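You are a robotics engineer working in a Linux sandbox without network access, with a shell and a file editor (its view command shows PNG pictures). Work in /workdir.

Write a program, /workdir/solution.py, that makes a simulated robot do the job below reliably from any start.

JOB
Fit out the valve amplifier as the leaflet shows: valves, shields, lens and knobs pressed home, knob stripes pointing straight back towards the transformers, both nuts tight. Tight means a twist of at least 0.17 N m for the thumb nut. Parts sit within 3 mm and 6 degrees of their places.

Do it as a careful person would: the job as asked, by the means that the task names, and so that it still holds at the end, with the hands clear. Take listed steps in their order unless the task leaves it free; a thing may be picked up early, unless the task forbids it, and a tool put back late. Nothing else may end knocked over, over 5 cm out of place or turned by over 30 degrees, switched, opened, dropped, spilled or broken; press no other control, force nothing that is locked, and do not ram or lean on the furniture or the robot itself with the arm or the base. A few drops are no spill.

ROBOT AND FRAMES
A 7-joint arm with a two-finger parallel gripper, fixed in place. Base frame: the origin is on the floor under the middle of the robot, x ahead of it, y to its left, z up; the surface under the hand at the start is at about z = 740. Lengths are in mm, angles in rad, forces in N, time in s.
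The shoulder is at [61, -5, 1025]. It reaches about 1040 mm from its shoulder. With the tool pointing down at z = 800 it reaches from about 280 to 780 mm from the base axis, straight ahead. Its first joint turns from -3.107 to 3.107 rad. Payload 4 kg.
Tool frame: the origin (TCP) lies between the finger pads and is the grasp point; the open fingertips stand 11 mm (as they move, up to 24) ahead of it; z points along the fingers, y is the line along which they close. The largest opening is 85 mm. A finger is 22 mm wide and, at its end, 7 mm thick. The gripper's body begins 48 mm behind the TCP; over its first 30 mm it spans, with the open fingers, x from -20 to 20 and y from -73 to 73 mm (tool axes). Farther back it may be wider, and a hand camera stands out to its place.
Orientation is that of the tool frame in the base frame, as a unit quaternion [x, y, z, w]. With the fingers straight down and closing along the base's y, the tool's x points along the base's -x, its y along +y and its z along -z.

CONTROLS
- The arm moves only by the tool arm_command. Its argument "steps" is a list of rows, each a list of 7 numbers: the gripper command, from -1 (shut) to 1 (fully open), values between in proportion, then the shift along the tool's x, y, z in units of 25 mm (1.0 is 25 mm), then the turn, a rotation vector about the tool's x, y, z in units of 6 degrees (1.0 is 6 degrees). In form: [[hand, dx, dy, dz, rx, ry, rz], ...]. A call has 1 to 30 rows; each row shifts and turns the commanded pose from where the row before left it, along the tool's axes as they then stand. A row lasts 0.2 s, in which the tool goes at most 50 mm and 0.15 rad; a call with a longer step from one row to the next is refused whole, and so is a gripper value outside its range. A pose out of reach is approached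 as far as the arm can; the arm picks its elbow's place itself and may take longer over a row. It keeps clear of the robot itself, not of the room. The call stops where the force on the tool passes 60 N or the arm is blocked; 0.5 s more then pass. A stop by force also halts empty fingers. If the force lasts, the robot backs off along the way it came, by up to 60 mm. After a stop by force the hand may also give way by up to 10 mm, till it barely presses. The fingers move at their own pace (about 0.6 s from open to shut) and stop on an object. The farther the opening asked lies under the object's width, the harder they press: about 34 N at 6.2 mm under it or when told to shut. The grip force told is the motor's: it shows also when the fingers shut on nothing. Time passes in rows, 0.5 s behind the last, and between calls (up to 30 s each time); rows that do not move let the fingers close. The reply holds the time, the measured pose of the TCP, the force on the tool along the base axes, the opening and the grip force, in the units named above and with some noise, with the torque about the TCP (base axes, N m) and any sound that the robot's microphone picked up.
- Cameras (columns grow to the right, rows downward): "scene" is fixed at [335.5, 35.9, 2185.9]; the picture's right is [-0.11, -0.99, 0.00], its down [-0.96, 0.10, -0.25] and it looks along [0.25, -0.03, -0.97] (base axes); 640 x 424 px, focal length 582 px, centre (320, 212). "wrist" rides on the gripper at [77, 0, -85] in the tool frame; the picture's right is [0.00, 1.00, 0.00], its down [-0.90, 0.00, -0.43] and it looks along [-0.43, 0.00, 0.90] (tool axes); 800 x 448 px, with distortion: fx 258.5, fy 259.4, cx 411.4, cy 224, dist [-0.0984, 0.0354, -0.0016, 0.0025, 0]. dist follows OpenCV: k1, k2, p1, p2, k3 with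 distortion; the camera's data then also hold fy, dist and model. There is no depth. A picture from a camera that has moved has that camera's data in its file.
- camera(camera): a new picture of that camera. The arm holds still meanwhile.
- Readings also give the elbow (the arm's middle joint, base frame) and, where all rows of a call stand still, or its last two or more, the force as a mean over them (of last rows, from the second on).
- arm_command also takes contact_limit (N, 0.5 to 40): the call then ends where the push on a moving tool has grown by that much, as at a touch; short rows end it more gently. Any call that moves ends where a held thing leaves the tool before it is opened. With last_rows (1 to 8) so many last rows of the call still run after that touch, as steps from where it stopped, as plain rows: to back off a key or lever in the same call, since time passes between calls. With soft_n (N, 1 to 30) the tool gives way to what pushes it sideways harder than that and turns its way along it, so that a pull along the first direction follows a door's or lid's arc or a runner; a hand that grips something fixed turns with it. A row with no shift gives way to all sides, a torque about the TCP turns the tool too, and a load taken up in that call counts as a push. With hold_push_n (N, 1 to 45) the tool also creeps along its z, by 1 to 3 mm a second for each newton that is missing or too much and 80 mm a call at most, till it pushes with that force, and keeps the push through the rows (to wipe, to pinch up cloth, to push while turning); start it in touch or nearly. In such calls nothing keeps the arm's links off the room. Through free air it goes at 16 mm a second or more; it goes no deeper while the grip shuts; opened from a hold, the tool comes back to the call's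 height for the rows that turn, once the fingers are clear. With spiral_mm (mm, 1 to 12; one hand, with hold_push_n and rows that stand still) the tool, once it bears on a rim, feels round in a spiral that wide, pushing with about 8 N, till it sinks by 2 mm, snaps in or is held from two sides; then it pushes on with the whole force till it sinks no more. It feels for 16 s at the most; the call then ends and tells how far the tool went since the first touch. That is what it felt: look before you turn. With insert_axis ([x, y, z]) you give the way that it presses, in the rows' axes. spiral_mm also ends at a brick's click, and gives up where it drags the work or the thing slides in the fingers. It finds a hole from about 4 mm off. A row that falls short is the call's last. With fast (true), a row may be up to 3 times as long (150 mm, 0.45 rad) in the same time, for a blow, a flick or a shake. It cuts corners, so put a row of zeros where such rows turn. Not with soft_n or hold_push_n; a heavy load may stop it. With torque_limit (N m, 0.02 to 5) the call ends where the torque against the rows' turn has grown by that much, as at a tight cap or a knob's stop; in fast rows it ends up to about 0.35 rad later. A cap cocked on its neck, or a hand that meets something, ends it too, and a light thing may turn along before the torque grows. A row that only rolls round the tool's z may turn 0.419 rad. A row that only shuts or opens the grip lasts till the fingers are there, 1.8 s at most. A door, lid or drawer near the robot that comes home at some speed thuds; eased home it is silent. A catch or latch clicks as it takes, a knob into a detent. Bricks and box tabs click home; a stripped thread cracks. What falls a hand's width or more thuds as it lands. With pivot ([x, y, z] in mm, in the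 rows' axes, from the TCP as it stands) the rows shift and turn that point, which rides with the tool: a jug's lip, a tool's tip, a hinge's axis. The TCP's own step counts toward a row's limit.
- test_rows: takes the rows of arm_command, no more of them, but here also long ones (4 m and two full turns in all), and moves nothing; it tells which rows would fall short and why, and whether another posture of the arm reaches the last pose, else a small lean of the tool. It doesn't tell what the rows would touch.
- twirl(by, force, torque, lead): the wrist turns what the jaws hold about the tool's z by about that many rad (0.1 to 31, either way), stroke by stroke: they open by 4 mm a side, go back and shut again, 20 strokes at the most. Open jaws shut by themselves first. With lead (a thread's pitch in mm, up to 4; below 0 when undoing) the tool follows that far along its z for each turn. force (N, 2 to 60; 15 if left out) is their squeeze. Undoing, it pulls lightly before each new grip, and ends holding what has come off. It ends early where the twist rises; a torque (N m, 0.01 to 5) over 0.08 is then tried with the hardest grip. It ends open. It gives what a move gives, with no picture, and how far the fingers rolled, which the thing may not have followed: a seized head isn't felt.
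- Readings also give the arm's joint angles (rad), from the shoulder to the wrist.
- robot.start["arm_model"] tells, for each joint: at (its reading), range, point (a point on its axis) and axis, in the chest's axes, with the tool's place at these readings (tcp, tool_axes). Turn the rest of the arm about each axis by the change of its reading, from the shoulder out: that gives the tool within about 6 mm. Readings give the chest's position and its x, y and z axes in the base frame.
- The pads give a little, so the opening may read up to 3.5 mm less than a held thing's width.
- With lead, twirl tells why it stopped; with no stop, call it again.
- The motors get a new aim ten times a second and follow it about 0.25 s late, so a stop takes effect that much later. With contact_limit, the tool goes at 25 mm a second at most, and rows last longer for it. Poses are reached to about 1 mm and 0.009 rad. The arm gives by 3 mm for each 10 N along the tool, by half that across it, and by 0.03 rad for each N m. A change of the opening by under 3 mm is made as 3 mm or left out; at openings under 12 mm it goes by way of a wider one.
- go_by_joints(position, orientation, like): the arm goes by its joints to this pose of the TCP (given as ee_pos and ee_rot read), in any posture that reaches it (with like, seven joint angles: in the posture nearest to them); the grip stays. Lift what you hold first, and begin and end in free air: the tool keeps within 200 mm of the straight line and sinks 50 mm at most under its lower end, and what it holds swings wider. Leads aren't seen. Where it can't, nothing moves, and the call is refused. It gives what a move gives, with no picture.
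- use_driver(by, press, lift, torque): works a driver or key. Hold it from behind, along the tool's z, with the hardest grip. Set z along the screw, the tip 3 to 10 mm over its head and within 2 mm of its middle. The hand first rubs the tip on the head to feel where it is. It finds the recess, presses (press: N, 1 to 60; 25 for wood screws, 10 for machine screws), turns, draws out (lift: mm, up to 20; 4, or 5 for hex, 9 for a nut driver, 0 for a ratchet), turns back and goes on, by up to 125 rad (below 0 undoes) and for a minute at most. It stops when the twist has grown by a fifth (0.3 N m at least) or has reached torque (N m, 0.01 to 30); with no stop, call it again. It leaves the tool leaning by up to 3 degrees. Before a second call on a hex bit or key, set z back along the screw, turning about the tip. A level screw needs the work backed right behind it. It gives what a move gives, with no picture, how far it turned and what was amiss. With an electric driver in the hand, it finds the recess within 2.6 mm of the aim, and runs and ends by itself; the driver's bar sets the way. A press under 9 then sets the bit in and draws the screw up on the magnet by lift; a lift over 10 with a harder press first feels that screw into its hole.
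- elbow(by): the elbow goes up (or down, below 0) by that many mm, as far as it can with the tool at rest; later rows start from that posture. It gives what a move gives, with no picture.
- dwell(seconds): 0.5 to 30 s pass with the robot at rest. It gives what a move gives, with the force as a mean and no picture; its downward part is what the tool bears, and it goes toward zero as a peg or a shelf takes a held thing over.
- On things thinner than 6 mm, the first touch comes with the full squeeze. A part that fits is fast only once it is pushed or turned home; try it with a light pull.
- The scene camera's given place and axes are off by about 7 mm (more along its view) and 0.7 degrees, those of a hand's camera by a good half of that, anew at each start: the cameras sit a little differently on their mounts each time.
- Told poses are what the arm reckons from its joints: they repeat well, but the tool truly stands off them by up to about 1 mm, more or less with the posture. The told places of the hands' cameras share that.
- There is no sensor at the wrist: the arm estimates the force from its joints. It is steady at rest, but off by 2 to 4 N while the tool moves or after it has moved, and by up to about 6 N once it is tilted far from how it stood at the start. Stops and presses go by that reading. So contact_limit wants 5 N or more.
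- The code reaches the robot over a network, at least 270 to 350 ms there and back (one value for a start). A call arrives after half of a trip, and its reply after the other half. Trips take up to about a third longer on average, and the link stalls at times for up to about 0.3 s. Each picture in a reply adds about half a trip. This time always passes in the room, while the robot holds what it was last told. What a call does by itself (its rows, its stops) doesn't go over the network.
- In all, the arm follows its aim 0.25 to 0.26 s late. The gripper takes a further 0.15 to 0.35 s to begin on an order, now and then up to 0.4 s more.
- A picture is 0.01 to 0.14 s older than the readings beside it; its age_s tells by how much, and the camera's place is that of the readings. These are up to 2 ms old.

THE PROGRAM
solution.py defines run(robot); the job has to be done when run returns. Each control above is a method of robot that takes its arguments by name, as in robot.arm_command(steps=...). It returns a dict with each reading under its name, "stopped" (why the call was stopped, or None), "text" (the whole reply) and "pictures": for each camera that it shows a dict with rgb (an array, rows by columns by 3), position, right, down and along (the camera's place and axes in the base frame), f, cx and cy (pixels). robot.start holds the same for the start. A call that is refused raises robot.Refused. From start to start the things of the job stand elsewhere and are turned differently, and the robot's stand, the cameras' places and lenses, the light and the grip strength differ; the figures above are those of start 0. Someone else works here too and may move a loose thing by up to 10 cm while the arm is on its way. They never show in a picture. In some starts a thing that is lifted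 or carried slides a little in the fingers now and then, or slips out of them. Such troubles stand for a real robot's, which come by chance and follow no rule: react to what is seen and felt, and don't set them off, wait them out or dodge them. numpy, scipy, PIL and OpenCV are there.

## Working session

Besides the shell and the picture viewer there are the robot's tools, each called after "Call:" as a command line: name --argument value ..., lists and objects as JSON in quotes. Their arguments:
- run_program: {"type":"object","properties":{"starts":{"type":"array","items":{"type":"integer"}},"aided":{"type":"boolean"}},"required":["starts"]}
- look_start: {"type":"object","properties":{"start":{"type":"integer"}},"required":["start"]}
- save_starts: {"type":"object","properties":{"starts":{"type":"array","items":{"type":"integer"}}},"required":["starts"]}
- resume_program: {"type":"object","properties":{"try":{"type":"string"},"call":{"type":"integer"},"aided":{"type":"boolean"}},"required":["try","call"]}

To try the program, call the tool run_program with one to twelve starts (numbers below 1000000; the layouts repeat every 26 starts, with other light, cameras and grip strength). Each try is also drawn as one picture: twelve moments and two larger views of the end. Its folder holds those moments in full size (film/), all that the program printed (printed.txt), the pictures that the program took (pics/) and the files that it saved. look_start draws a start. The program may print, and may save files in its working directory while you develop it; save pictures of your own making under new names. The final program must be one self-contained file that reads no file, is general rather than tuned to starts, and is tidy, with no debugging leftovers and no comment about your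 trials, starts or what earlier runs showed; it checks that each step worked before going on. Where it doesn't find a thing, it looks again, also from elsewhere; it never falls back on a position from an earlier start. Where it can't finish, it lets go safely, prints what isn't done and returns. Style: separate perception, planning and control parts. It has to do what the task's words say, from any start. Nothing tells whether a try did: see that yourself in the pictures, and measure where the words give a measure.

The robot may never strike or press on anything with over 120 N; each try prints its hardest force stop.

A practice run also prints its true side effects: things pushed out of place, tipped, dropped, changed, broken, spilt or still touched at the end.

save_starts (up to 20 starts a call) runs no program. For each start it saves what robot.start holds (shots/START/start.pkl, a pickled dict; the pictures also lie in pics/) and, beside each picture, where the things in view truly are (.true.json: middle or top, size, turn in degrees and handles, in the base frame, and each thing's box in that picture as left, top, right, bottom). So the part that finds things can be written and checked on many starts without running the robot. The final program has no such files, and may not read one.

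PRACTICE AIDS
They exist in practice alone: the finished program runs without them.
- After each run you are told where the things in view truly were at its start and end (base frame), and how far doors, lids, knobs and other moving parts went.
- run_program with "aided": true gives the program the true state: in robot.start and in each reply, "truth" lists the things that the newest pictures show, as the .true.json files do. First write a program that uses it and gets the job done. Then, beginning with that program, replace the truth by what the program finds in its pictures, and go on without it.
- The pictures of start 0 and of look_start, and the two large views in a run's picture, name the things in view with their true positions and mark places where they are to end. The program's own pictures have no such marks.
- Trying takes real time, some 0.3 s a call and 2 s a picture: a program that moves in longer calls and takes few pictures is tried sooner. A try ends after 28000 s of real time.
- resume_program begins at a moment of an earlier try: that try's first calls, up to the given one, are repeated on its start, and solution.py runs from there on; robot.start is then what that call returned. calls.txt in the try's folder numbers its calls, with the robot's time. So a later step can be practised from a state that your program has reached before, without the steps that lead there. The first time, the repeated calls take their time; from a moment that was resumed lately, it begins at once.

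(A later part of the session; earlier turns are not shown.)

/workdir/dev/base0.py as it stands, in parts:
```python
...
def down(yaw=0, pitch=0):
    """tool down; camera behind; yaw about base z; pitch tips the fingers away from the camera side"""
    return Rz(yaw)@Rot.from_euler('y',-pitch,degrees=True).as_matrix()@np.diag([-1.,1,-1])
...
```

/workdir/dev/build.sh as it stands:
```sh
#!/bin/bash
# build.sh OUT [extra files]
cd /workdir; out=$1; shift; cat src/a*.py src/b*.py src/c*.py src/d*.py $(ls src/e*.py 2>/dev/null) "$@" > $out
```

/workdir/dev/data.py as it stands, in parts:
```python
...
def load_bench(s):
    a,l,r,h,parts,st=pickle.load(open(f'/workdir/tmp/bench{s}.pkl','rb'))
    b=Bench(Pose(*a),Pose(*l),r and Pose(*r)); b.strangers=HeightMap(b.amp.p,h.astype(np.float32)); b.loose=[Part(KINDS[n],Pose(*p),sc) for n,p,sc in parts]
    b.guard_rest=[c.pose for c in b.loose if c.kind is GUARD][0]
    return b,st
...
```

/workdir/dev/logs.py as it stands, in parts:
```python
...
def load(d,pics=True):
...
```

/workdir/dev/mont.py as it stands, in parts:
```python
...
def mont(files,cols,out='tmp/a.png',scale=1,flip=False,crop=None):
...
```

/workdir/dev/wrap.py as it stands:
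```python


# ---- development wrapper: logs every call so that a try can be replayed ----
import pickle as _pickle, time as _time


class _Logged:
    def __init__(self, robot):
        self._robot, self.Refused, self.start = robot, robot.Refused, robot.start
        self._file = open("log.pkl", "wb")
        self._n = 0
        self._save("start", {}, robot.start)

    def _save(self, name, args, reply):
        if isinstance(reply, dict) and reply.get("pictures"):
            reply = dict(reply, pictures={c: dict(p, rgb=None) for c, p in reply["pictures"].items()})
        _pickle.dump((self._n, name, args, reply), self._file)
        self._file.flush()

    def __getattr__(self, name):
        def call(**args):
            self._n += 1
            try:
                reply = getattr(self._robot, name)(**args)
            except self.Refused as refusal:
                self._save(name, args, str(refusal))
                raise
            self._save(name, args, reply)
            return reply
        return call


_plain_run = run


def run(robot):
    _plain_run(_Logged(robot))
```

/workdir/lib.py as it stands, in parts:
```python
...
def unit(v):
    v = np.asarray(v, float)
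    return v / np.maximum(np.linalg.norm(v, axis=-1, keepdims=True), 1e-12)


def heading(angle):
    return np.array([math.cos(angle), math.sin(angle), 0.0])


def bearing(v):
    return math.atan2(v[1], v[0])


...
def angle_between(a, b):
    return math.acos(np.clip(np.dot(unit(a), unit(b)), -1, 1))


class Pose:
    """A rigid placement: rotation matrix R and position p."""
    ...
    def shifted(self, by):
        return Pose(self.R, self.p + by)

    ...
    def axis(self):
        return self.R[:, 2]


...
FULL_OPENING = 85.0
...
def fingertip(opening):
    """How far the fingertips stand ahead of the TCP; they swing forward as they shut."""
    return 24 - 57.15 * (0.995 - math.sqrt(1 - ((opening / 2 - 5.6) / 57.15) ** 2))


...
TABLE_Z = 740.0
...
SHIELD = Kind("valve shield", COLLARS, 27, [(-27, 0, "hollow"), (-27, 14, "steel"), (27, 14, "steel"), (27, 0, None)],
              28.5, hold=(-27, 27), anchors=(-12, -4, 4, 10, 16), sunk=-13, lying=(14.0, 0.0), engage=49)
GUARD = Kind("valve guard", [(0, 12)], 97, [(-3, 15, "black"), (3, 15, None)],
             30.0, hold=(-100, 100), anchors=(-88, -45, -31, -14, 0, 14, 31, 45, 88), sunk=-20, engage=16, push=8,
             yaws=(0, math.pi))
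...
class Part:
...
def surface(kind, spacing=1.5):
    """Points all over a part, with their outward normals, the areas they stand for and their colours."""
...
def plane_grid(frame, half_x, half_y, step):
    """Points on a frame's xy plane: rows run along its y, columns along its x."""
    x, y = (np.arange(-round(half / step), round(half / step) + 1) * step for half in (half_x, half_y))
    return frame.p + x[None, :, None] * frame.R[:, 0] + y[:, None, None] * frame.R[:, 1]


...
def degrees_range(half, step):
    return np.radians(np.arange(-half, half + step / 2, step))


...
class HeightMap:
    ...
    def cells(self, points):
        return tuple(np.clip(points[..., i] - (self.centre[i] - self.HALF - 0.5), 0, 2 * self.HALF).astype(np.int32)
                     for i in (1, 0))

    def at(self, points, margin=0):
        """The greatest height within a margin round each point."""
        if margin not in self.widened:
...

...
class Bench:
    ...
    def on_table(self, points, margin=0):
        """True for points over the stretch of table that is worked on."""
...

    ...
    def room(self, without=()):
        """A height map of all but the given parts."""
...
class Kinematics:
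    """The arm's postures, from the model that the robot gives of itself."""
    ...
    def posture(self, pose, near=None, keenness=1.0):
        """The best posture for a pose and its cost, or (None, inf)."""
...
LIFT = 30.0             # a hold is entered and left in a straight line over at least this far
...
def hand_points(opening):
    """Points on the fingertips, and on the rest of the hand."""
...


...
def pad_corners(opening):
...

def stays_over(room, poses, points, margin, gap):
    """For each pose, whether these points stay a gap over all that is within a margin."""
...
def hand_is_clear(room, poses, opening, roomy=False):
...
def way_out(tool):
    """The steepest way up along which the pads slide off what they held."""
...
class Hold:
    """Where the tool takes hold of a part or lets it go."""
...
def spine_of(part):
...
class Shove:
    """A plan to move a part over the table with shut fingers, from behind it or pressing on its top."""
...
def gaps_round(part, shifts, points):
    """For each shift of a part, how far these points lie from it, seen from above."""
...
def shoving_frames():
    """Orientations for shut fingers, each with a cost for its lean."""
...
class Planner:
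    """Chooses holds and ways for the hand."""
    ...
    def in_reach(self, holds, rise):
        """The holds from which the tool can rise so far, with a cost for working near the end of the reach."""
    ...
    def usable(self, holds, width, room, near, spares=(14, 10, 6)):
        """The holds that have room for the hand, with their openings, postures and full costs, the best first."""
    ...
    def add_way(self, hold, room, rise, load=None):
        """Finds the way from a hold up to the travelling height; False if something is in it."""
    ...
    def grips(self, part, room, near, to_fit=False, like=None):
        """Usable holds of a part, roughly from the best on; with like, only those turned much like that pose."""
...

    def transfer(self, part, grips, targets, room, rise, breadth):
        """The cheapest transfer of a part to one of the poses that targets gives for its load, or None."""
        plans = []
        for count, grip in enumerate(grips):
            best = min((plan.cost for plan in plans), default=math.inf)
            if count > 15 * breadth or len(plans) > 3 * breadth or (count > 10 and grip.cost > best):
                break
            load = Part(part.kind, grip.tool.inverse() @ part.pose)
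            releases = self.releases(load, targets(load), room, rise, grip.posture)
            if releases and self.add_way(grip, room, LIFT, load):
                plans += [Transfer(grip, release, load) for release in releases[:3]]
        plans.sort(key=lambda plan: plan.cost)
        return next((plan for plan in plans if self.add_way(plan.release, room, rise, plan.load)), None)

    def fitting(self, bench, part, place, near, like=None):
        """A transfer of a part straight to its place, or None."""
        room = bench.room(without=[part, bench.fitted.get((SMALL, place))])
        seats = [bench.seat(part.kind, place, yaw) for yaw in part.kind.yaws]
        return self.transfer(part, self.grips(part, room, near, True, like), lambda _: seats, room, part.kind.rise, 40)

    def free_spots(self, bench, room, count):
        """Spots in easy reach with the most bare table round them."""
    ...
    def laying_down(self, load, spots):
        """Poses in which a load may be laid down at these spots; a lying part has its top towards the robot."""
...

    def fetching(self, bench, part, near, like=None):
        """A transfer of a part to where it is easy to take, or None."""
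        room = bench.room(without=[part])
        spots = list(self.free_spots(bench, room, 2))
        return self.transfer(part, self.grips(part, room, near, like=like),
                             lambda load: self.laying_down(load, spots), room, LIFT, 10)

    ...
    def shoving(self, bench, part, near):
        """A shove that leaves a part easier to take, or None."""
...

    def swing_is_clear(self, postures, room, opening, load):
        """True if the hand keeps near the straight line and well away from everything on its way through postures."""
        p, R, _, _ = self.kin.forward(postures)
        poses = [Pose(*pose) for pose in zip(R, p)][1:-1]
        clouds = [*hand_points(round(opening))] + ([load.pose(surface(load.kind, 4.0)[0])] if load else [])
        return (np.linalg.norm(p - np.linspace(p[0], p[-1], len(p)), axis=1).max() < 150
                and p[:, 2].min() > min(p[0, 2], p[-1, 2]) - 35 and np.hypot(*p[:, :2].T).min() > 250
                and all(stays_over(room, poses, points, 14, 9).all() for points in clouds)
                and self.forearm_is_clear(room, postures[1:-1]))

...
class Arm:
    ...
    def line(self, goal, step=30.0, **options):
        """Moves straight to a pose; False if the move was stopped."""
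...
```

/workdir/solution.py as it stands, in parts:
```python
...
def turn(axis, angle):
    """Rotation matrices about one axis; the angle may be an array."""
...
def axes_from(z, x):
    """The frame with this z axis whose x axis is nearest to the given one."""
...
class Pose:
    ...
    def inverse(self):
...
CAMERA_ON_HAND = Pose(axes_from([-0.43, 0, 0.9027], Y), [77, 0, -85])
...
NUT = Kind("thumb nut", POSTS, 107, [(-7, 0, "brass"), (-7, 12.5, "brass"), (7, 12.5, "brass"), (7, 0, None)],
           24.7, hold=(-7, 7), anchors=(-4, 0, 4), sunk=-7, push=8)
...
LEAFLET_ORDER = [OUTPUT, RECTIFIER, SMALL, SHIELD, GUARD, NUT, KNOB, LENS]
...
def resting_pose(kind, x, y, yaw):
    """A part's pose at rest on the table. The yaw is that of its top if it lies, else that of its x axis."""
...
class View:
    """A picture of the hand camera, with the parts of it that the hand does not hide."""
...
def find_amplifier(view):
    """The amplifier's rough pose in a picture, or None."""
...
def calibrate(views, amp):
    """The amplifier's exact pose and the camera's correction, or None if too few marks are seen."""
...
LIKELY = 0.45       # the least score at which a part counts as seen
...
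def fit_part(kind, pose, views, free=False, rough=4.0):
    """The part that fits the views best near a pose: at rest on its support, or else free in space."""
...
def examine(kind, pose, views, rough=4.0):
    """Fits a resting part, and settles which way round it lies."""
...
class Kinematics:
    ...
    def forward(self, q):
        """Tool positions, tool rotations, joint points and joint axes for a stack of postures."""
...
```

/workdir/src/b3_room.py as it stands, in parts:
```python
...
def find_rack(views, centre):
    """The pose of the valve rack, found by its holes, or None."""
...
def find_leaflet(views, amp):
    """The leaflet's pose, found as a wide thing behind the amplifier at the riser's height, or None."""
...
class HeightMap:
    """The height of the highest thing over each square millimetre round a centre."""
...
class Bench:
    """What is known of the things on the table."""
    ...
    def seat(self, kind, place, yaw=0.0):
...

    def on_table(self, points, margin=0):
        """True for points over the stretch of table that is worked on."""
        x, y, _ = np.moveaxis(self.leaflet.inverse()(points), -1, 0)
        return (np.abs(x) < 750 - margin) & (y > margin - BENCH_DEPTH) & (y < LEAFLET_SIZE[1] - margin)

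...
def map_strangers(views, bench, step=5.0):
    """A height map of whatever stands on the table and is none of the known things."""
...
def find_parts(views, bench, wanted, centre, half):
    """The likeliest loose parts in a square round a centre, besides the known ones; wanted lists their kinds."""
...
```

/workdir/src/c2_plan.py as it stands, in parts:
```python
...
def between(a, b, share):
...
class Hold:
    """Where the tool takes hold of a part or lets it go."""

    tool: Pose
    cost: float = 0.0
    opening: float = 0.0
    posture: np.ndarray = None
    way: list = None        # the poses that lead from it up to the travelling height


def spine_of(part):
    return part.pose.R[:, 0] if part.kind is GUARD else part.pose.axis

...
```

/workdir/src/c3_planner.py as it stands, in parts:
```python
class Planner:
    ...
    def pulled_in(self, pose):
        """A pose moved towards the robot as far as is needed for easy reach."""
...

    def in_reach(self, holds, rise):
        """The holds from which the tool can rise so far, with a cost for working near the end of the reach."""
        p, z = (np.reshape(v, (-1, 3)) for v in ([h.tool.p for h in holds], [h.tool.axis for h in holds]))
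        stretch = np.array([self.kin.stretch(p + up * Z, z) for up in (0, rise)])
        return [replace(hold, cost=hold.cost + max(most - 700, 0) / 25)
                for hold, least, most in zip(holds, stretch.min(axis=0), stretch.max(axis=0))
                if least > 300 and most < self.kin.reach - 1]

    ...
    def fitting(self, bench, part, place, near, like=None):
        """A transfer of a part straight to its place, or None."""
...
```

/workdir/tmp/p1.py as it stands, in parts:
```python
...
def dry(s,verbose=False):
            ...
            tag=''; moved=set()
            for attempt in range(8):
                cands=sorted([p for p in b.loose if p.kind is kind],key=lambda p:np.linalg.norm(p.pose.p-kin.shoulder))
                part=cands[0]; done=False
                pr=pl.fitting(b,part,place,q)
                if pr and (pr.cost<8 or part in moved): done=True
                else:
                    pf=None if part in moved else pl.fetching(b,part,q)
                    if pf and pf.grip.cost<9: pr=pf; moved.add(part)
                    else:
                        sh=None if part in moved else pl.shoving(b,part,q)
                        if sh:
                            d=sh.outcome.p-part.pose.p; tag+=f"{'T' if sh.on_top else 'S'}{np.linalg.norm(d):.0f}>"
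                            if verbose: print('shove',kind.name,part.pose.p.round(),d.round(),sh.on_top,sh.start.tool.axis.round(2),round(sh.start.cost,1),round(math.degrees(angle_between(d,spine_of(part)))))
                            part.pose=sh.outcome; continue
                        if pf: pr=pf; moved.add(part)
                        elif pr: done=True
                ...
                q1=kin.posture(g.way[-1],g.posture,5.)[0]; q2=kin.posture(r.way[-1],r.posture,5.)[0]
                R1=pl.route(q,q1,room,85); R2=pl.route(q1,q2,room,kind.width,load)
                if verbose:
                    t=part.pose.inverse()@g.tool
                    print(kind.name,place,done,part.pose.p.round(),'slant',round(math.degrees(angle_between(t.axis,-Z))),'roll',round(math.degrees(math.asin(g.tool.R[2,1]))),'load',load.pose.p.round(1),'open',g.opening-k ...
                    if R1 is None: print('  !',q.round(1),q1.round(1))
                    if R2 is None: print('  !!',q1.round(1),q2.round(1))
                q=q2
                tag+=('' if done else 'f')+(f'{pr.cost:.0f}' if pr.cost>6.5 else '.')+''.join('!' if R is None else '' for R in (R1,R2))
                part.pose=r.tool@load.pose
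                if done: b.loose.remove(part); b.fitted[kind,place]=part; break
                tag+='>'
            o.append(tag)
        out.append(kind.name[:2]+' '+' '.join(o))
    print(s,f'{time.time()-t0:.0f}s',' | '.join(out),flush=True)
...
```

```bash
cd /workdir && export OMP_NUM_THREADS=1 OPENBLAS_NUM_THREADS=1 && sed -i 's/count > 15 \* breadth/count > 40 * breadth/' src/c3_planner.py && dev/build.sh lib.py && cat > tmp/p2.py <<'EOF'
import sys,time; sys.path.insert(0,'.')
from dev.data import *
C=[(0,835,214),(0,963,306),(4,960,250),(9,882,248),(12,835,-379),(16,695,-688),(18,856,119),(21,973,241),(22,848,391),(23,794,224),(23,639,232),(24,497,59),(24,607,-61),(24,753,-45),(25,682,151),(25,678,210)]
ims=[]
for s,x,y in C:
    b,st=load_bench(s); kin=Kinematics(st); pl=Planner(kin); room=b.room()
    part=min([p for p in b.loose if s!=4 or p.kind is SHIELD],key=lambda p:np.linalg.norm(p.pose.p[:2]-[x,y]))
    im=cv2.applyColorMap((np.sqrt((room.heights-740)/200)*255).clip(0,255).astype(np.uint8),cv2.COLORMAP_TURBO)
    r,c=room.cells(part.pose.p); r2,c2=room.cells(part.pose([0,0,part.kind.top])); cv2.circle(im,(int(c2),int(r2)),3,(255,255,255),-1)
    r2,c2=room.cells(part.pose.p+unit((kin.shoulder-part.pose.p)*[1,1,0])*140); cv2.line(im,(int(c),int(r)),(int(c2),int(r2)),(200,200,200))
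    sh=pl.shoving(b,part,None)
    if sh:
        r1,c1=room.cells(sh.start.tool([0,0,24])); r2,c2=room.cells(sh.end.tool([0,0,24])); cv2.arrowedLine(im,(int(c1),int(r1)),(int(c2),int(r2)),(0,0,255) if sh.on_top else (0,255,0),2)
    im=np.ascontiguousarray(im[r-160:r+160,c-160:c+160].transpose(1,0,2)[::-1,::-1])
    G=list(pl.grips(part,b.room(without=[part]),None))
    cv2.putText(im,f'{s} {part.kind.name[:9]} D{np.linalg.norm((part.pose.p-kin.shoulder)[:2]):.0f} G{len(G)} {min([g.cost for g in G],default=0):.1f}',(2,14),0,.5,(255,255,255)); ims.append(im)
mont(ims,4)
EOF
python tmp/p2.py
```

```text
(no output)
```

View /workdir/tmp/a.png

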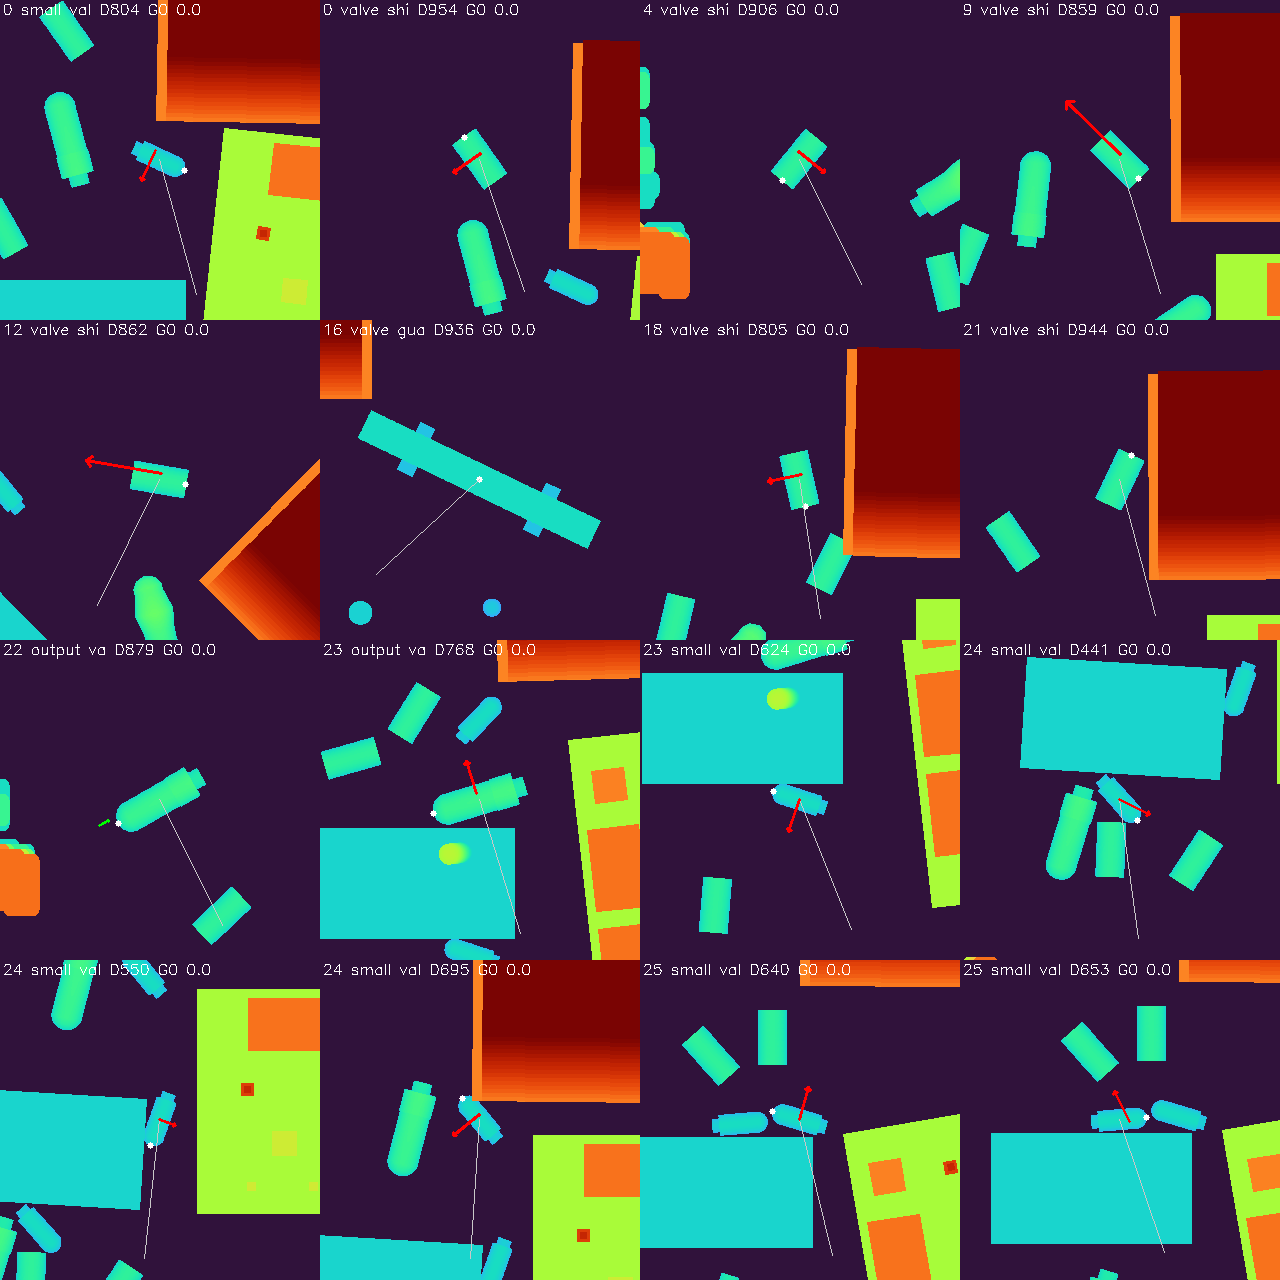

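```bash
cd /workdir && python - <<'EOF'
s=open('src/c3_planner.py').read()
old=s[s.index("    def fetching("):s.index("    def swing_is_clear(")]
new='''    def twisting_grips(self, part, room, full_room, near, like):
        """Holds askew to a long part, which turn it into line as the fingers shut; each with the part so turned."""
        for skew in np.radians([12, -12, 24, -24, 36, -36, 45, -45]):
            turned = Part(part.kind, part.pose.turned(Z * skew, part.pose.p))
            points = turned.pose(surface(part.kind, 4.0)[0])
            if np.any(room.at(points) > points[:, 2] + 3) and part.kind is not GUARD:
                continue
            for grip in itertools.islice(self.grips(turned, room, near, like=like), 100):
                tools = [grip.tool.shifted(way_out(grip.tool) * back) for back in (0, 12)]
                opening = next((opening for opening in np.arange(grip.opening, FULL_OPENING - 5, 4)
                                if hand_is_clear(full_room, tools, opening).all()), None)
                if opening and hand_is_clear(room, tools, opening + 5).all():
                    yield replace(grip, opening=opening + 5, cost=grip.cost + 4 * abs(skew)), turned

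    def fetching(self, bench, part, near, like=None):
        """A transfer of a part to where it is easy to take, or None."""
        room = bench.room(without=[part])
        spots = list(self.free_spots(bench, room, 2))

        def plan(grips):
            return self.transfer(grips, lambda load: self.laying_down(load, spots), room, LIFT, 10)

        plans = [plan((grip, part) for grip in self.grips(part, room, near, like=like))]
        if part.kind.lying and (not plans[0] or plans[0].grip.cost > 7):
            grips = self.twisting_grips(part, room, bench.room(), near, like)
            plans.append(plan(sorted(grips, key=lambda grip: grip[0].cost)))
        return min(filter(None, plans), key=lambda plan: plan.cost, default=None)

    def useful_shifts(self, bench, part, room):
        """Shifts over the table that leave a part easier to take, as (gain, direction, length, on top)."""
        grid = plane_grid(Pose(np.eye(3), part.pose.p), 300, 300, 4.0).reshape(-1, 3)
        heights = np.where(bench.on_table(grid), room.at(grid) - TABLE_Z, 40)
        points, wanted = grid[heights > 3], 22 + 0.6 * heights[heights > 3].clip(0, 120)
        for offset in degrees_range(180, 15)[1:]:
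            direction, lengths = heading(bearing(spine_of(part)) + offset), np.arange(0, 151, 5.0)
            shifts = np.outer(lengths, direction)
            gaps = gaps_round(part, shifts, points)
            far = np.linalg.norm((part.pose.p + shifts - self.kin.shoulder)[:, :2], axis=1)
            trouble = (np.maximum(wanted - gaps, 0).max(axis=1, initial=0) / 25
                       + np.maximum(30 - gaps.min(axis=1, initial=30), 0) / 25 + np.maximum(far - 650, 0) / 70)
            free = np.logical_and.accumulate(np.all(gaps > np.minimum(gaps[0], 3) - 3, axis=1))
            gains = np.where(free, trouble[0] - trouble - lengths / 300, 0)
            askew = abs(math.sin(2 * offset)) if part.kind.lying else 0
            for on_top, most in ((False, 150), (False, 50), (True, 15 if abs(math.sin(offset)) > 0.3 else 40)):
                best = gains[lengths <= most].argmax()
                if gains[best] > 0.1 and (part.kind.lying or not on_top):
                    yield gains[best] * (1 - 0.6 * askew) * (0.6 if on_top else 1), direction, lengths[best], on_top

    def shove_starts(self, part, direction, on_top, full_room):
        """Holds with the shut fingers on top of a part, or close behind it."""
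        starts, corners = [], pad_corners(0.0)
        for R, cost in shoving_frames():
            points = corners @ R.T
            lowest = points[points[:, 2] < points[:, 2].min() + 0.5].mean(axis=0)
            height = TABLE_Z + (0.5 * part.kind.radius if part.kind.lying else 3) - lowest[2]
            nose = R[:, 2] * min((part.pose.p[2] - height) / R[2, 2], fingertip(0))
            p = part.pose.p + part.kind.width / 2 * Z - lowest if on_top else np.append((part.pose.p - nose)[:2], height)
            starts.append(Hold(Pose(R, p), cost))
        if on_top:
            return starts
        starts, behind = self.in_reach(starts, 0), []
        for back in part.kind.radius + np.arange(10, 70, 4):
            tools = [hold.tool.shifted(-direction * back) for hold in starts]
            clear = hand_is_clear(full_room, tools, 0)
            behind += [Hold(tool.shifted(-2 * direction), hold.cost + back / 50)
                       for hold, tool in itertools.compress(zip(starts, tools), clear)]
            starts = list(itertools.compress(starts, ~clear))
        return behind

    def shoving(self, bench, part, near):
        """A shove that leaves a part easier to take, or None."""
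        room, full_room = bench.room(without=[part]), bench.room()
        for _, direction, length, on_top in sorted(self.useful_shifts(bench, part, room), key=lambda way: -way[0]):
            starts = self.in_reach(self.shove_starts(part, direction, on_top, full_room), LIFT)
            for start in self.usable(starts, 0, room if on_top else full_room, near, spares=(0, 0))[:40]:
                free = stays_over(full_room, [start.tool.shifted(direction * run) for run in range(50)],
                                  hand_points(0)[0], 0, 0)
                run = direction * (1.7 * length + 8 if on_top else length + free.argmin())
                path = [start.tool.shifted(run * share) for share in np.linspace(0, 1, 12)]
                end = Hold(path[-1], posture=self.kin.posture(path[-1], start.posture)[0])
                if ((on_top or not free.all()) and end.posture is not None and hand_is_clear(room, path, 0).all()
                        and self.add_way(start, full_room, LIFT) and self.add_way(end, room, LIFT)):
                    return Shove(start, end, on_top, part.pose.shifted(direction * length))
        return None

'''
s=s.replace(old,new)
s=s.replace('''    def transfer(self, part, grips, targets, room, rise, breadth):
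        """The cheapest transfer of a part to one of the poses that targets gives for its load, or None."""
        plans = []
        for count, grip in enumerate(grips):''','''    def transfer(self, grips, targets, room, rise, breadth):
        """The cheapest transfer by one of the (hold, part) pairs to a pose that targets gives for its load, or None."""
        plans = []
        for count, (grip, part) in enumerate(grips):''')
s=s.replace('''        return self.transfer(part, self.grips(part, room, near, True, like), lambda _: seats, room, part.kind.rise, 40)''',
'''        grips = ((grip, part) for grip in self.grips(part, room, near, True, like))
        return self.transfer(grips, lambda _: seats, room, part.kind.rise, 40)''')
open('src/c3_planner.py','w').write(s)
s=open('tmp/p1.py').read()
s=s.replace("tag+=('' if done else 'f')+","tag+=('' if done else 'f' if abs((g.tool@load.pose).axis@part.pose.axis)>.999 else 'w%d_'%round(math.degrees(angle_between((g.tool@load.pose).axis,part.pose.axis))))+")
s=s.replace("pf.grip.cost<9","pf.grip.cost<10")
open('tmp/p1.py','w').write(s)
EOF
cat > tmp/dry.sh <<'EOF'
cd /workdir; dev/build.sh lib.py && export OMP_NUM_THREADS=1 OPENBLAS_NUM_THREADS=1 && (timeout 570 python tmp/p1.py 0 1 2 3 4 5 6 7 8 9 10 11 12 > tmp/o1.txt 2>&1 & timeout 570 python tmp/p1.py 13 14 15 16 18 19 20 21 22 23 24 25 > tmp/o2.txt 2>&1; wait; cat tmp/o1.txt tmp/o2.txt)
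EOF
bash tmp/dry.sh
```

```text
0 15s ou . f.>. | re . | sm . 7 w36_7>. | va . f.>. w36_.>. | va . | th . . | kn . . . . | la .
1 13s ou . f.>. | re . | sm f.>. f.>. w45_7>. | va . . . | va . | th . . | kn . . . . | la .
2 11s ou . f7>. | re f.>. | sm . . . | va f.>.! . f.>. | va . | th . . | kn . . . . | la .
3 12s ou . f.>. | re . | sm w24_.>. . f.>. | va . 8! f.!>. | va . | th . . | kn . . . . | la .
4 11s ou . . | re f.>. | sm . . f7>. | va . . w36_.>. | va . | th . . | kn . . . . | la .
5 11s ou . f.>. | re . | sm . . . | va 7 f.>. f.>. | va . | th . . | kn . 7 . . | la .
6 10s ou . f.>. | re 8 | sm f.>. . . | va 7 . f.>. | va . | th . . | kn . . . . | la .
7 8s ou . . | re . | sm . 7 f.>. | va . . . | va . | th . . | kn . . . . | la .
8 12s ou . . | re f.>. | sm . f.>.! f.>.! | va . f.>. . | va . | th . . | kn . . . . | la .
9 14s ou f.>. f.>. | re . | sm . f.>. f.>. | va . f.>. S85>f7>. | va . | th . . | kn . . . . | la .
10 11s ou 7 . | re . | sm . f.>. f.>. | va . . f.>. | va . | th . . | kn . . . f.>. | la .
11 13s ou 7 . | re . | sm f.>. . f.>. | va . f.>. . | va . | th . . | kn . . f.>. . | la .
12 13s ou . . | re f.>. | sm w24_7>. . f.>. | va . . w36_.>. | va . | th . . | kn . . . . | la .
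13 13s ou . . | re f.>. | sm f.>. . . | va . f.>. . | va . | th . f.>. | kn . . . . | la .
14 10s ou . f.>. | re . | sm . . . | va . . . | va . | th . . | kn . . . . | la .
15 12s ou . . | re f.>. | sm . f.>. f.>. | va . f.>. f.>. | va . | th . . | kn . . . . | la .
16 13s ou . . | re . | sm f.>. . w36_.>. | va 7 . . | va NONE[ 695. -688.] | th . . | kn . 7 . 8 | la .
18 12s ou . . | re 7 | sm f.>7 . . | va . f.>. w45_7>. | va . | th . . | kn . . . . | la .
19 14s ou . f.>. | re f.>. | sm f.>. f.>. w24_.>. | va . . . | va . | th . . | kn . . . . | la .
20 10s ou f.>. . | re . | sm . . f.>. | va . f.>. . | va . | th . . | kn . . . . | la .
21 13s ou . f.>. | re f.>. | sm f.>. f.>. . | va . . NONE[973. 241.] | va . | th . . | kn . . . . | la .
22 12s ou . w45_7>. | re . | sm . f.>. f.>. | va . . . | va . | th . . | kn . . . . | la .
23 19s ou T15>f.>. f.>. | re . | sm T15>f.>. . f.>. | va . w36_.>. f.>. | va . | th . . | kn . . . . | la .
24 17s ou 7 . | re . | sm S125>. T5>S110>. S140>f.>. | va . 7 . | va . | th . . | kn . . . . | la .
25 14s ou . 7 | re . | sm . T15>T10>. w45_9>. | va f.>. . f.>. | va . | th . . | kn . . . . | la .
```

```bash
cd /workdir
cat > src/d_control.py <<'EOF'


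# ======================================================================================
# Control
# ======================================================================================


class Arm:
    """Sends moves to the robot and keeps its latest readings."""

    def __init__(self, robot):
        self.robot = robot
        self.opening = FULL_OPENING
        self.note(robot.start)

    def note(self, reply):
        """Keeps a reply's readings; False if its call was stopped."""
        self.pose = Pose(Rotation.from_quat(reply["ee_rot"]).as_matrix(), reply["ee_pos"])
        self.joints = np.array(reply["joint angles"])
        self.gap = reply["finger_gap"]
        self.text = reply.get("text", "")
        return not reply.get("stopped")

    def row(self, shift=(0, 0, 0), rotation=(0, 0, 0)):
        return [self.opening / FULL_OPENING * 2 - 1, *(float(v) / 25 for v in shift),
                *(math.degrees(v) / 6 for v in rotation)]

    def rows(self, start, goal, step):
        rotation = Rotation.from_matrix(start.R.T @ goal.R).as_rotvec()
        shift = goal.p - start.p
        count = math.ceil(max(np.linalg.norm(shift) / step, np.linalg.norm(rotation) / 0.12, 1))
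        frames = start.R @ Rotation.from_rotvec(np.outer(np.arange(count) / count, rotation)).as_matrix()
        return [self.row(R.T @ shift / count, rotation / count) for R in frames]

    def run_rows(self, rows, **options):
        return all(self.note(self.robot.arm_command(steps=rows[first:first + 30], **options))
                   for first in range(0, len(rows), 30))

    def follow(self, poses, step=25.0, **options):
        """Moves in straight lines through some poses; False if the move was stopped."""
        legs = itertools.pairwise([self.pose, *poses])
        return self.run_rows([row for start, goal in legs for row in self.rows(start, goal, step)], **options)

    def settle(self, goal):
        """Takes out what is left between the tool and a pose that it has all but reached."""
        if np.linalg.norm(goal.p - self.pose.p) > 0.5 or np.trace(goal.R.T @ self.pose.R) < 3 - 0.005 ** 2:
            self.follow([goal], 10.0)

    def feel_to(self, goal, limit=8.0):
        """Moves slowly to a pose; False if the tool touched something first."""
        return self.follow([goal], 4.0, contact_limit=limit)

    def swing(self, goal, posture):
        """Goes by the joints; False if the robot refuses or stops."""
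        try:
            return self.note(self.robot.go_by_joints(position=goal.p.tolist(), like=posture.tolist(),
                                                     orientation=Rotation.from_matrix(goal.R).as_quat().tolist()))
        except self.robot.Refused:
            return False

    def set_opening(self, opening):
        if opening != self.opening:
            self.opening = float(opening)
            self.run_rows([self.row()])

    def holds(self, kind):
        return kind.width - 4.5 < self.gap < kind.width + 2.5

    def press_down(self, force, spiral):
        """Feels for the hole under the held part and presses it in; True if it snapped home."""
        self.run_rows([self.row()] * 2, hold_push_n=force, spiral_mm=spiral, insert_axis=(-Z @ self.pose.R).tolist())
        return "snap" in self.heard()

    def drag(self, by, force=5.0):
        """Moves level while pressing down."""
        self.follow([self.pose.shifted(by)], 4.0, hold_push_n=force, insert_axis=(-Z @ self.pose.R).tolist())

    def screw_down(self, angle, torque, pitch):
        """Turns a nut clockwise by at most this angle; True if it ended at the torque."""
        self.note(self.robot.twirl(by=angle, force=15, torque=torque, lead=pitch))
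        self.opening = self.gap
        return "rose to the torque" in self.text

    def heard(self):
        return " ".join(line for line in self.text.splitlines() if line.startswith("heard"))

    def picture(self):
        return self.robot.camera(camera="wrist")["pictures"]["wrist"]
EOF
cat > src/c4_looks.py <<'EOF'


# ---- Where to look from ----


def camera_pose(eye, look, up):
    """The tool's pose that has the hand camera at eye; up is where the top of its picture points."""
    return Pose(axes_from(look, np.cross(look, up)), eye) @ CAMERA_ON_HAND.inverse()


def look_outward(angle, radius, height, tilt):
    outward = heading(angle)
    return camera_pose(outward * radius + height * Z, outward * tilt - Z, outward)


def overview_poses():
    """Poses from which to look for the amplifier, the likeliest first."""
    return [look_outward(math.radians(angle), 520, 1200, tilt)
            for tilt in (0.09, 0.3) for angle in (-15, 25, -55, 65, -95, 105)]


def calibration_poses(amp, spin):
    """Poses that show the deck from all round."""
    outward = heading(bearing(amp.p))
    for roll, tilt in ((-100, 25), (-50, 10), (50, 10), (120, 20)):
        up, look = turn(Z, math.radians(roll) + spin) @ outward, unit(outward * math.tan(math.radians(tilt)) - Z)
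        pose = camera_pose(amp.p - outward * 20 - up * 50 - look * 265, look, up)
        yield pose.shifted(max(950 - pose.p[2], 0) * Z)


def survey_poses(amp, spin):
    """Poses that show the whole table round the amplifier."""
    rings = ((430, -0.05, (-36, 0, 36)), (570, 0, (45, 15, -15, -45)),
             (min(720, np.linalg.norm(amp.p[:2]) + 130), 0.2, (-42, -21, 0, 21, 42)))
    return [look_outward(bearing(amp.p) + math.radians(angle) + spin, radius, 1080, tilt)
            for radius, tilt, angles in rings for angle in angles]


def poses_over(point):
    """Poses that show a spot on the table from above, from three sides."""
    for side, back in ((0, 0), (-0.17, 60), (0.17, 60)):
        eye = heading(bearing(point) + side) * np.clip(np.linalg.norm(point[:2]) - back, 430, 760) + 1080 * Z
        yield camera_pose(eye, point - eye, heading(bearing(point)))


def stand_off(hold, height):
    """The way from the travelling height down to where the tool is this far over a hold, and the rest of it."""
    way = [hold.tool, *hold.way]
    i = next(i for i, pose in enumerate(way) if pose.p[2] > hold.tool.p[2] + height)
    stop = between(way[i - 1], way[i], (hold.tool.p[2] + height - way[i - 1].p[2]) / (way[i].p[2] - way[i - 1].p[2]))
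    return way[:i - 1:-1] + [stop]
EOF
cat > src/e_job.py <<'EOF'


# ======================================================================================
# The job
# ======================================================================================

ATTEMPTS = 14               # for each place
TIGHT, THREAD_PITCH = 0.25, 1.0


class Unfinished(Exception):
    """The job cannot go on."""


class Job:
    def __init__(self, robot):
        self.arm = Arm(robot)
        self.planner = Planner(Kinematics(robot.start))
        self.correction = np.zeros(6)
        self.bench = None
        self.load = None            # the held part, in the tool frame
        self.fetched = set()

    def say(self, *words):
        print(*words)

    # ---- Getting about and looking ----

    def room(self):
        return self.bench.room() if self.bench else HeightMap(np.zeros(3))

    def travel(self, pose, near=None):
        """Swings through free air to a pose; False if there is no way."""
        kin, arm, room = self.planner.kin, self.arm, self.room()
        goal, _ = kin.posture(pose, *((arm.joints, 1.0) if near is None else (near, 5.0)))
        if goal is None or not hand_is_clear(room, [pose], arm.gap, roomy=True)[0]:
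            return False
        if np.linalg.norm(pose.p - arm.pose.p) < 60 and np.abs(goal - arm.joints).max() < 0.3:
            return arm.follow([pose])
        for _ in range(2):
            route = self.planner.route(arm.joints, goal, room, arm.gap, self.load)
            if route:
                p, R, _, _ = kin.forward(route)
                if all(arm.swing(*leg) for leg in zip([*map(Pose, R[:-1], p[:-1]), pose], route)):
                    return True
            self.say("  no route" if not route else "  refused", arm.joints.round(1), goal.round(1))
            if not arm.follow([self.planner.retreat(arm.pose)]):
                break
        return False

    def go_over(self, hold):
        return self.travel(hold.way[-1], hold.posture)

    def shoot(self):
        return View(self.arm.picture(), self.arm.gap, self.correction)

    def look_from(self, poses):
        self.arm.set_opening(FULL_OPENING)
        return [self.shoot() for pose in poses if self.travel(self.planner.pulled_in(pose))]

    def find_bench(self):
        """Finds the amplifier and what stands round it, and learns how the camera is mounted."""
        for attempt, pose in enumerate(overview_poses()):
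            views = self.look_from([pose])
            rough = views and find_amplifier(views[0])
            if not rough:
                continue
            views += self.look_from([*calibration_poses(rough, 0.3 * attempt), *survey_poses(rough, 0.03 * attempt)])
            amp, correction = calibrate(views, rough) or (None, None)
            leaflet = amp and find_leaflet(views, amp)
            if leaflet:
                self.correction = correction
                self.bench = Bench(amp, leaflet, find_rack(views, amp.p))
                self.note_parts(views, amp.p, 640)
                self.bench.strangers = map_strangers(views, self.bench)
                return
        raise Unfinished("the amplifier and its leaflet were not found")

    def note_parts(self, views, centre, half):
        """Looks anew for the loose parts round a centre."""
        bench = self.bench
        bench.loose = [part for part in bench.loose if np.abs(part.pose.p - centre)[:2].max() > half - 60]
        bench.loose += find_parts(views, bench, bench.missing(), centre, half)
        bench.guard_rest = bench.guard_rest or next((part.pose for part in bench.loose if part.kind is GUARD), None)

    def look_round(self, point):
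        self.note_parts(self.look_from(poses_over(point)), point, 200)

    def search(self, attempt):
        views = self.look_from(survey_poses(self.bench.amp, 0.13 * (attempt % 3 - 1)))
        self.note_parts(views, self.bench.amp.p, 640)

    # ---- Taking a part ----

    def back_out(self, hold):
        """Goes from where the tool is, at or near a hold, up the hold's way."""
        low = self.arm.pose.shifted(way_out(hold.tool) * max(hold.way[0].p[2] - self.arm.pose.p[2], 0))
        self.arm.follow([low], 10.0)
        self.arm.follow([pose for pose in hold.way[1:] if pose.p[2] > low.p[2] or pose is hold.way[-1]])

    def look_closely(self, part, hold):
        """Goes most of the way to a hold and notes where the part lies; False if it is not about where it was."""
        arm = self.arm
        arm.set_opening(FULL_OPENING)
        if not self.go_over(hold):
            return False
        views, way = [self.shoot()], stand_off(hold, 65)
        if not hand_is_clear(self.room(), way, FULL_OPENING, roomy=True).all():
            arm.set_opening(hold.opening)
        arm.follow(way[1:])
        seen = examine_again(part, views + [self.shoot()], self.bench)
        moved = np.linalg.norm(seen.pose.p - part.pose.p)
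        self.say(f"  seen {seen.score:.2f} moved {moved:.1f} {math.degrees(angle_between(seen.pose.axis, part.pose.axis)):.0f}")
        if seen.score > LIKELY and moved < 12:
            part.pose, part.score = seen.pose, seen.score
            return True
        self.back_out(hold)
        self.look_round(part.pose.p)
        return False

    def enter(self, hold):
        """Goes from over a hold into it; False if something is in the way."""
        arm = self.arm
        arm.set_opening(hold.opening)
        arm.follow([pose for pose in hold.way[1:2] if pose.p[2] < arm.pose.p[2]] + hold.way[:1], 12.0)
        arm.settle(hold.way[0])
        return arm.feel_to(hold.tool)

    def take(self, part, plan, replan):
        """Picks a part up; gives the plan as fitted to a close look, or None."""
        if not self.look_closely(part, plan.grip):
            return None
        arm, rough, plan = self.arm, plan, replan(plan.grip.tool)
        if not plan or plan.cost > rough.cost + 2.5:
            self.say("  plan lost")
            self.back_out(rough.grip)
            return None
        if self.enter(plan.grip):
            tool = arm.pose
            arm.set_opening(0)
            self.say(f"  gap {arm.gap - part.kind.width:.1f} off", (tool.p - plan.grip.tool.p).round(1))
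            if arm.holds(part.kind):
                self.shoot()
                self.bench.loose.remove(part)
                self.load = plan.load
            else:
                arm.set_opening(plan.grip.opening)
        else:
            self.say("  touched", (arm.pose.p - plan.grip.tool.p).round(1))
        self.back_out(plan.grip)
        if self.still_holding():
            self.shoot()
            return plan
        self.look_round(part.pose.p)
        return None

    def still_holding(self):
        if self.load and not self.arm.holds(self.load.kind):
            self.say("  lost", self.arm.gap, self.arm.pose.p.round())
            self.load = None
        return self.load is not None

    # ---- Moving a part to where it is easier to take ----

    def lay_down(self, release):
        """Lays the held part on the table."""
        arm = self.arm
        if self.go_over(release) and self.still_holding():
            self.shoot()
            arm.follow(release.way[1::-1])
            if self.still_holding():
                arm.feel_to(release.tool.shifted(-2 * Z), 5)
                self.say("  laid", (arm.pose.p - release.tool.p).round(1))
                part = Part(self.load.kind, release.tool.shifted(-Z) @ self.load.pose)
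                self.load = None
                arm.set_opening(release.opening)
                self.bench.loose.append(part)
                self.fetched.add(part)
            self.back_out(release)

    def fetch(self, part, plan):
        plan = self.take(part, plan, lambda like: self.planner.fetching(self.bench, part, self.arm.joints, like))
        if plan:
            self.lay_down(plan.release)
            if plan.grip.opening > part.kind.width + 15:
                self.look_round((plan.release.tool @ plan.load.pose).p)

    def shove(self, part, plan):
        arm, before = self.arm, part.pose.p
        if not self.look_closely(part, plan.start):
            return
        start, end = (plan.start.shifted(part.pose.p - before), plan.end.shifted(part.pose.p - before))
        if plan.on_top:
            self.enter(replace(start, tool=start.tool.shifted(-5 * Z)))
            arm.drag(end.tool.p - start.tool.p)
        elif self.enter(start):
            arm.feel_to(end.tool, 12)
        self.say("  shoved", (arm.pose.p - end.tool.p).round(1))
        self.back_out(end.shifted((arm.pose.p - end.tool.p) * [1, 1, 0]))
        self.look_round((before + plan.outcome.p) / 2)

    # ---- Fitting a part ----

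    def press_home(self, kind, release):
        """Brings the held part down on its seat; True if it went home."""
        arm = self.arm
        arm.follow(release.way[1::-1])
        arm.settle(release.way[0])
        self.shoot()
        arm.feel_to(release.tool, 6)
        self.say("  touch", (arm.pose.p - release.tool.p).round(1))
        for spiral in (4, 6, 8):
            snapped = arm.press_down(kind.push, spiral)
            short = arm.pose.p[2] - release.tool.p[2]
            self.say("  press", (arm.pose.p - release.tool.p).round(1), snapped)
            if not self.still_holding():
                return False
            if kind is NUT and short < 7.5:
                return self.tighten(release)
            if short < 1.5 and (snapped or kind is GUARD):
                return True
        return False

    def tighten(self, release):
        for _ in range(6):
            tight = self.arm.screw_down(20, TIGHT, THREAD_PITCH)
            self.say("  twirl", (self.arm.pose.p - release.tool.p).round(1), tight)
            if tight:
                return True
        return False

    def install(self, part, place, plan):
        plan = self.take(part, plan, lambda like: self.planner.fitting(self.bench, part, place, self.arm.joints, like))
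        if not plan or not self.go_over(plan.release) or not self.still_holding():
            return
        arm, release = self.arm, plan.release
        self.shoot()
        if self.press_home(part.kind, release):
            self.bench.fitted[part.kind, place] = Part(part.kind, release.tool @ plan.load.pose)
            self.load = None
            arm.set_opening(release.opening)
        self.back_out(release)
        self.shoot()

    def put_away_load(self):
        release = self.planner.putting_down(self.bench, self.load, self.arm.joints)
        if not release:
            raise Unfinished("there is no room to lay a part down")
        self.lay_down(release)

    def next_move(self, kind, place):
        """Brings a place one step nearer to being filled; False if no part for it can be had."""
        planner, bench, near = self.planner, self.bench, self.arm.joints
        parts = sorted((part for part in bench.loose if part.kind is kind),
                       key=lambda part: (part not in self.fetched, np.linalg.norm(part.pose.p - planner.kin.shoulder)))
        last_resorts = []
        for part in parts:
            direct = planner.fitting(bench, part, place, near)
            if direct and (direct.cost < 8 or part in self.fetched):
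                self.say(f"{kind.name} {place} fit {part.pose.p[:2].round()} {direct.cost:.1f}")
                self.install(part, place, direct)
                return True
            fetch = None if part in self.fetched else planner.fetching(bench, part, near)
            if fetch and fetch.grip.cost < 10:
                self.say(f"{kind.name} fetch {part.pose.p[:2].round()} {fetch.cost:.1f}")
                self.fetch(part, fetch)
                return True
            last_resorts += [(self.install, part, place, direct), (self.fetch, part, fetch)]
        for part in parts:
            shove = planner.shoving(bench, part, near)
            if shove:
                self.say(f"{kind.name} shove {part.pose.p[:2].round()} {(shove.outcome.p - part.pose.p).round()} {shove.on_top}")
                self.shove(part, shove)
                return True
        for action, *arguments in last_resorts:
            if arguments[-1]:
                action(*arguments)
                return True
        return False

    def fill(self, kind, place):
        for attempt in range(ATTEMPTS):
            if not self.next_move(kind, place):
                self.say(f"{kind.name} search")
                self.search(attempt)
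            if self.load:
                self.put_away_load()
            if (kind, place) in self.bench.fitted:
                return
        raise Unfinished(f"a {kind.name} could not be fitted")

    def run(self):
        self.find_bench()
        for kind in LEAFLET_ORDER:
            for place in sorted(kind.places, key=lambda place: -np.linalg.norm(self.bench.seat(kind, place).p[:2])):
                self.fill(kind, place)


def run(robot):
    job = Job(robot)
    try:
        job.run()
    except Unfinished as reason:
        print("Not done:", reason)
EOF
python - <<'EOF'
s=open('src/b3_room.py').read()
s=s.replace('''    def on_table(self, points, margin=0):''','''    def missing(self):
        """The kind of each part whose whereabouts are not known."""
        known = [part.kind for part in [*self.loose, *self.fitted.values()]]
        return [kind for kind in LEAFLET_ORDER for _ in kind.places[known.count(kind):]]

    def on_table(self, points, margin=0):''')
s+='''

def examine_again(part, views, bench):
    """A known part as these close views show it."""
    if abs(part.pose.p[2] - resting_pose(part.kind, 0, 0, 0).p[2]) > 8:
        return fit_part(part.kind, part.pose, views, free=True, rough=2.5)
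    return examine(part.kind, part.pose, views)
'''
open('src/b3_room.py','w').write(s)
s=open('src/c2_plan.py').read()
s=s.replace('''    way: list = None        # the poses that lead from it up to the travelling height
''','''    way: list = None        # the poses that lead from it up to the travelling height

    def shifted(self, by):
        return replace(self, tool=self.tool.shifted(by), way=[pose.shifted(by) for pose in self.way])
''')
open('src/c2_plan.py','w').write(s)
s=open('src/c3_planner.py').read()
s=s.replace('''    def in_reach(self''','''    def retreat(self, pose):
        """A pose higher up and at a middling distance, from which ways are easier to find."""
        return self.pulled_in(Pose(pose.R, heading(bearing(pose.p)) * 520 + max(pose.p[2], 1090) * Z))

    def in_reach(self''',1)
s=s.replace('''    def twisting_grips(''','''    def putting_down(self, bench, load, near):
        """A hold that lays a load on a free spot, or None."""
        room = bench.room()
        releases = self.releases(load, self.laying_down(load, list(self.free_spots(bench, room, 4))), room, LIFT, near)
        return next((release for release in releases if self.add_way(release, room, LIFT, load)), None)

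    def twisting_grips(''',1)
open('src/c3_planner.py','w').write(s)
EOF
dev/build.sh solution.py dev/wrap.py && python -c "import solution"
```

```text
(no output)
```

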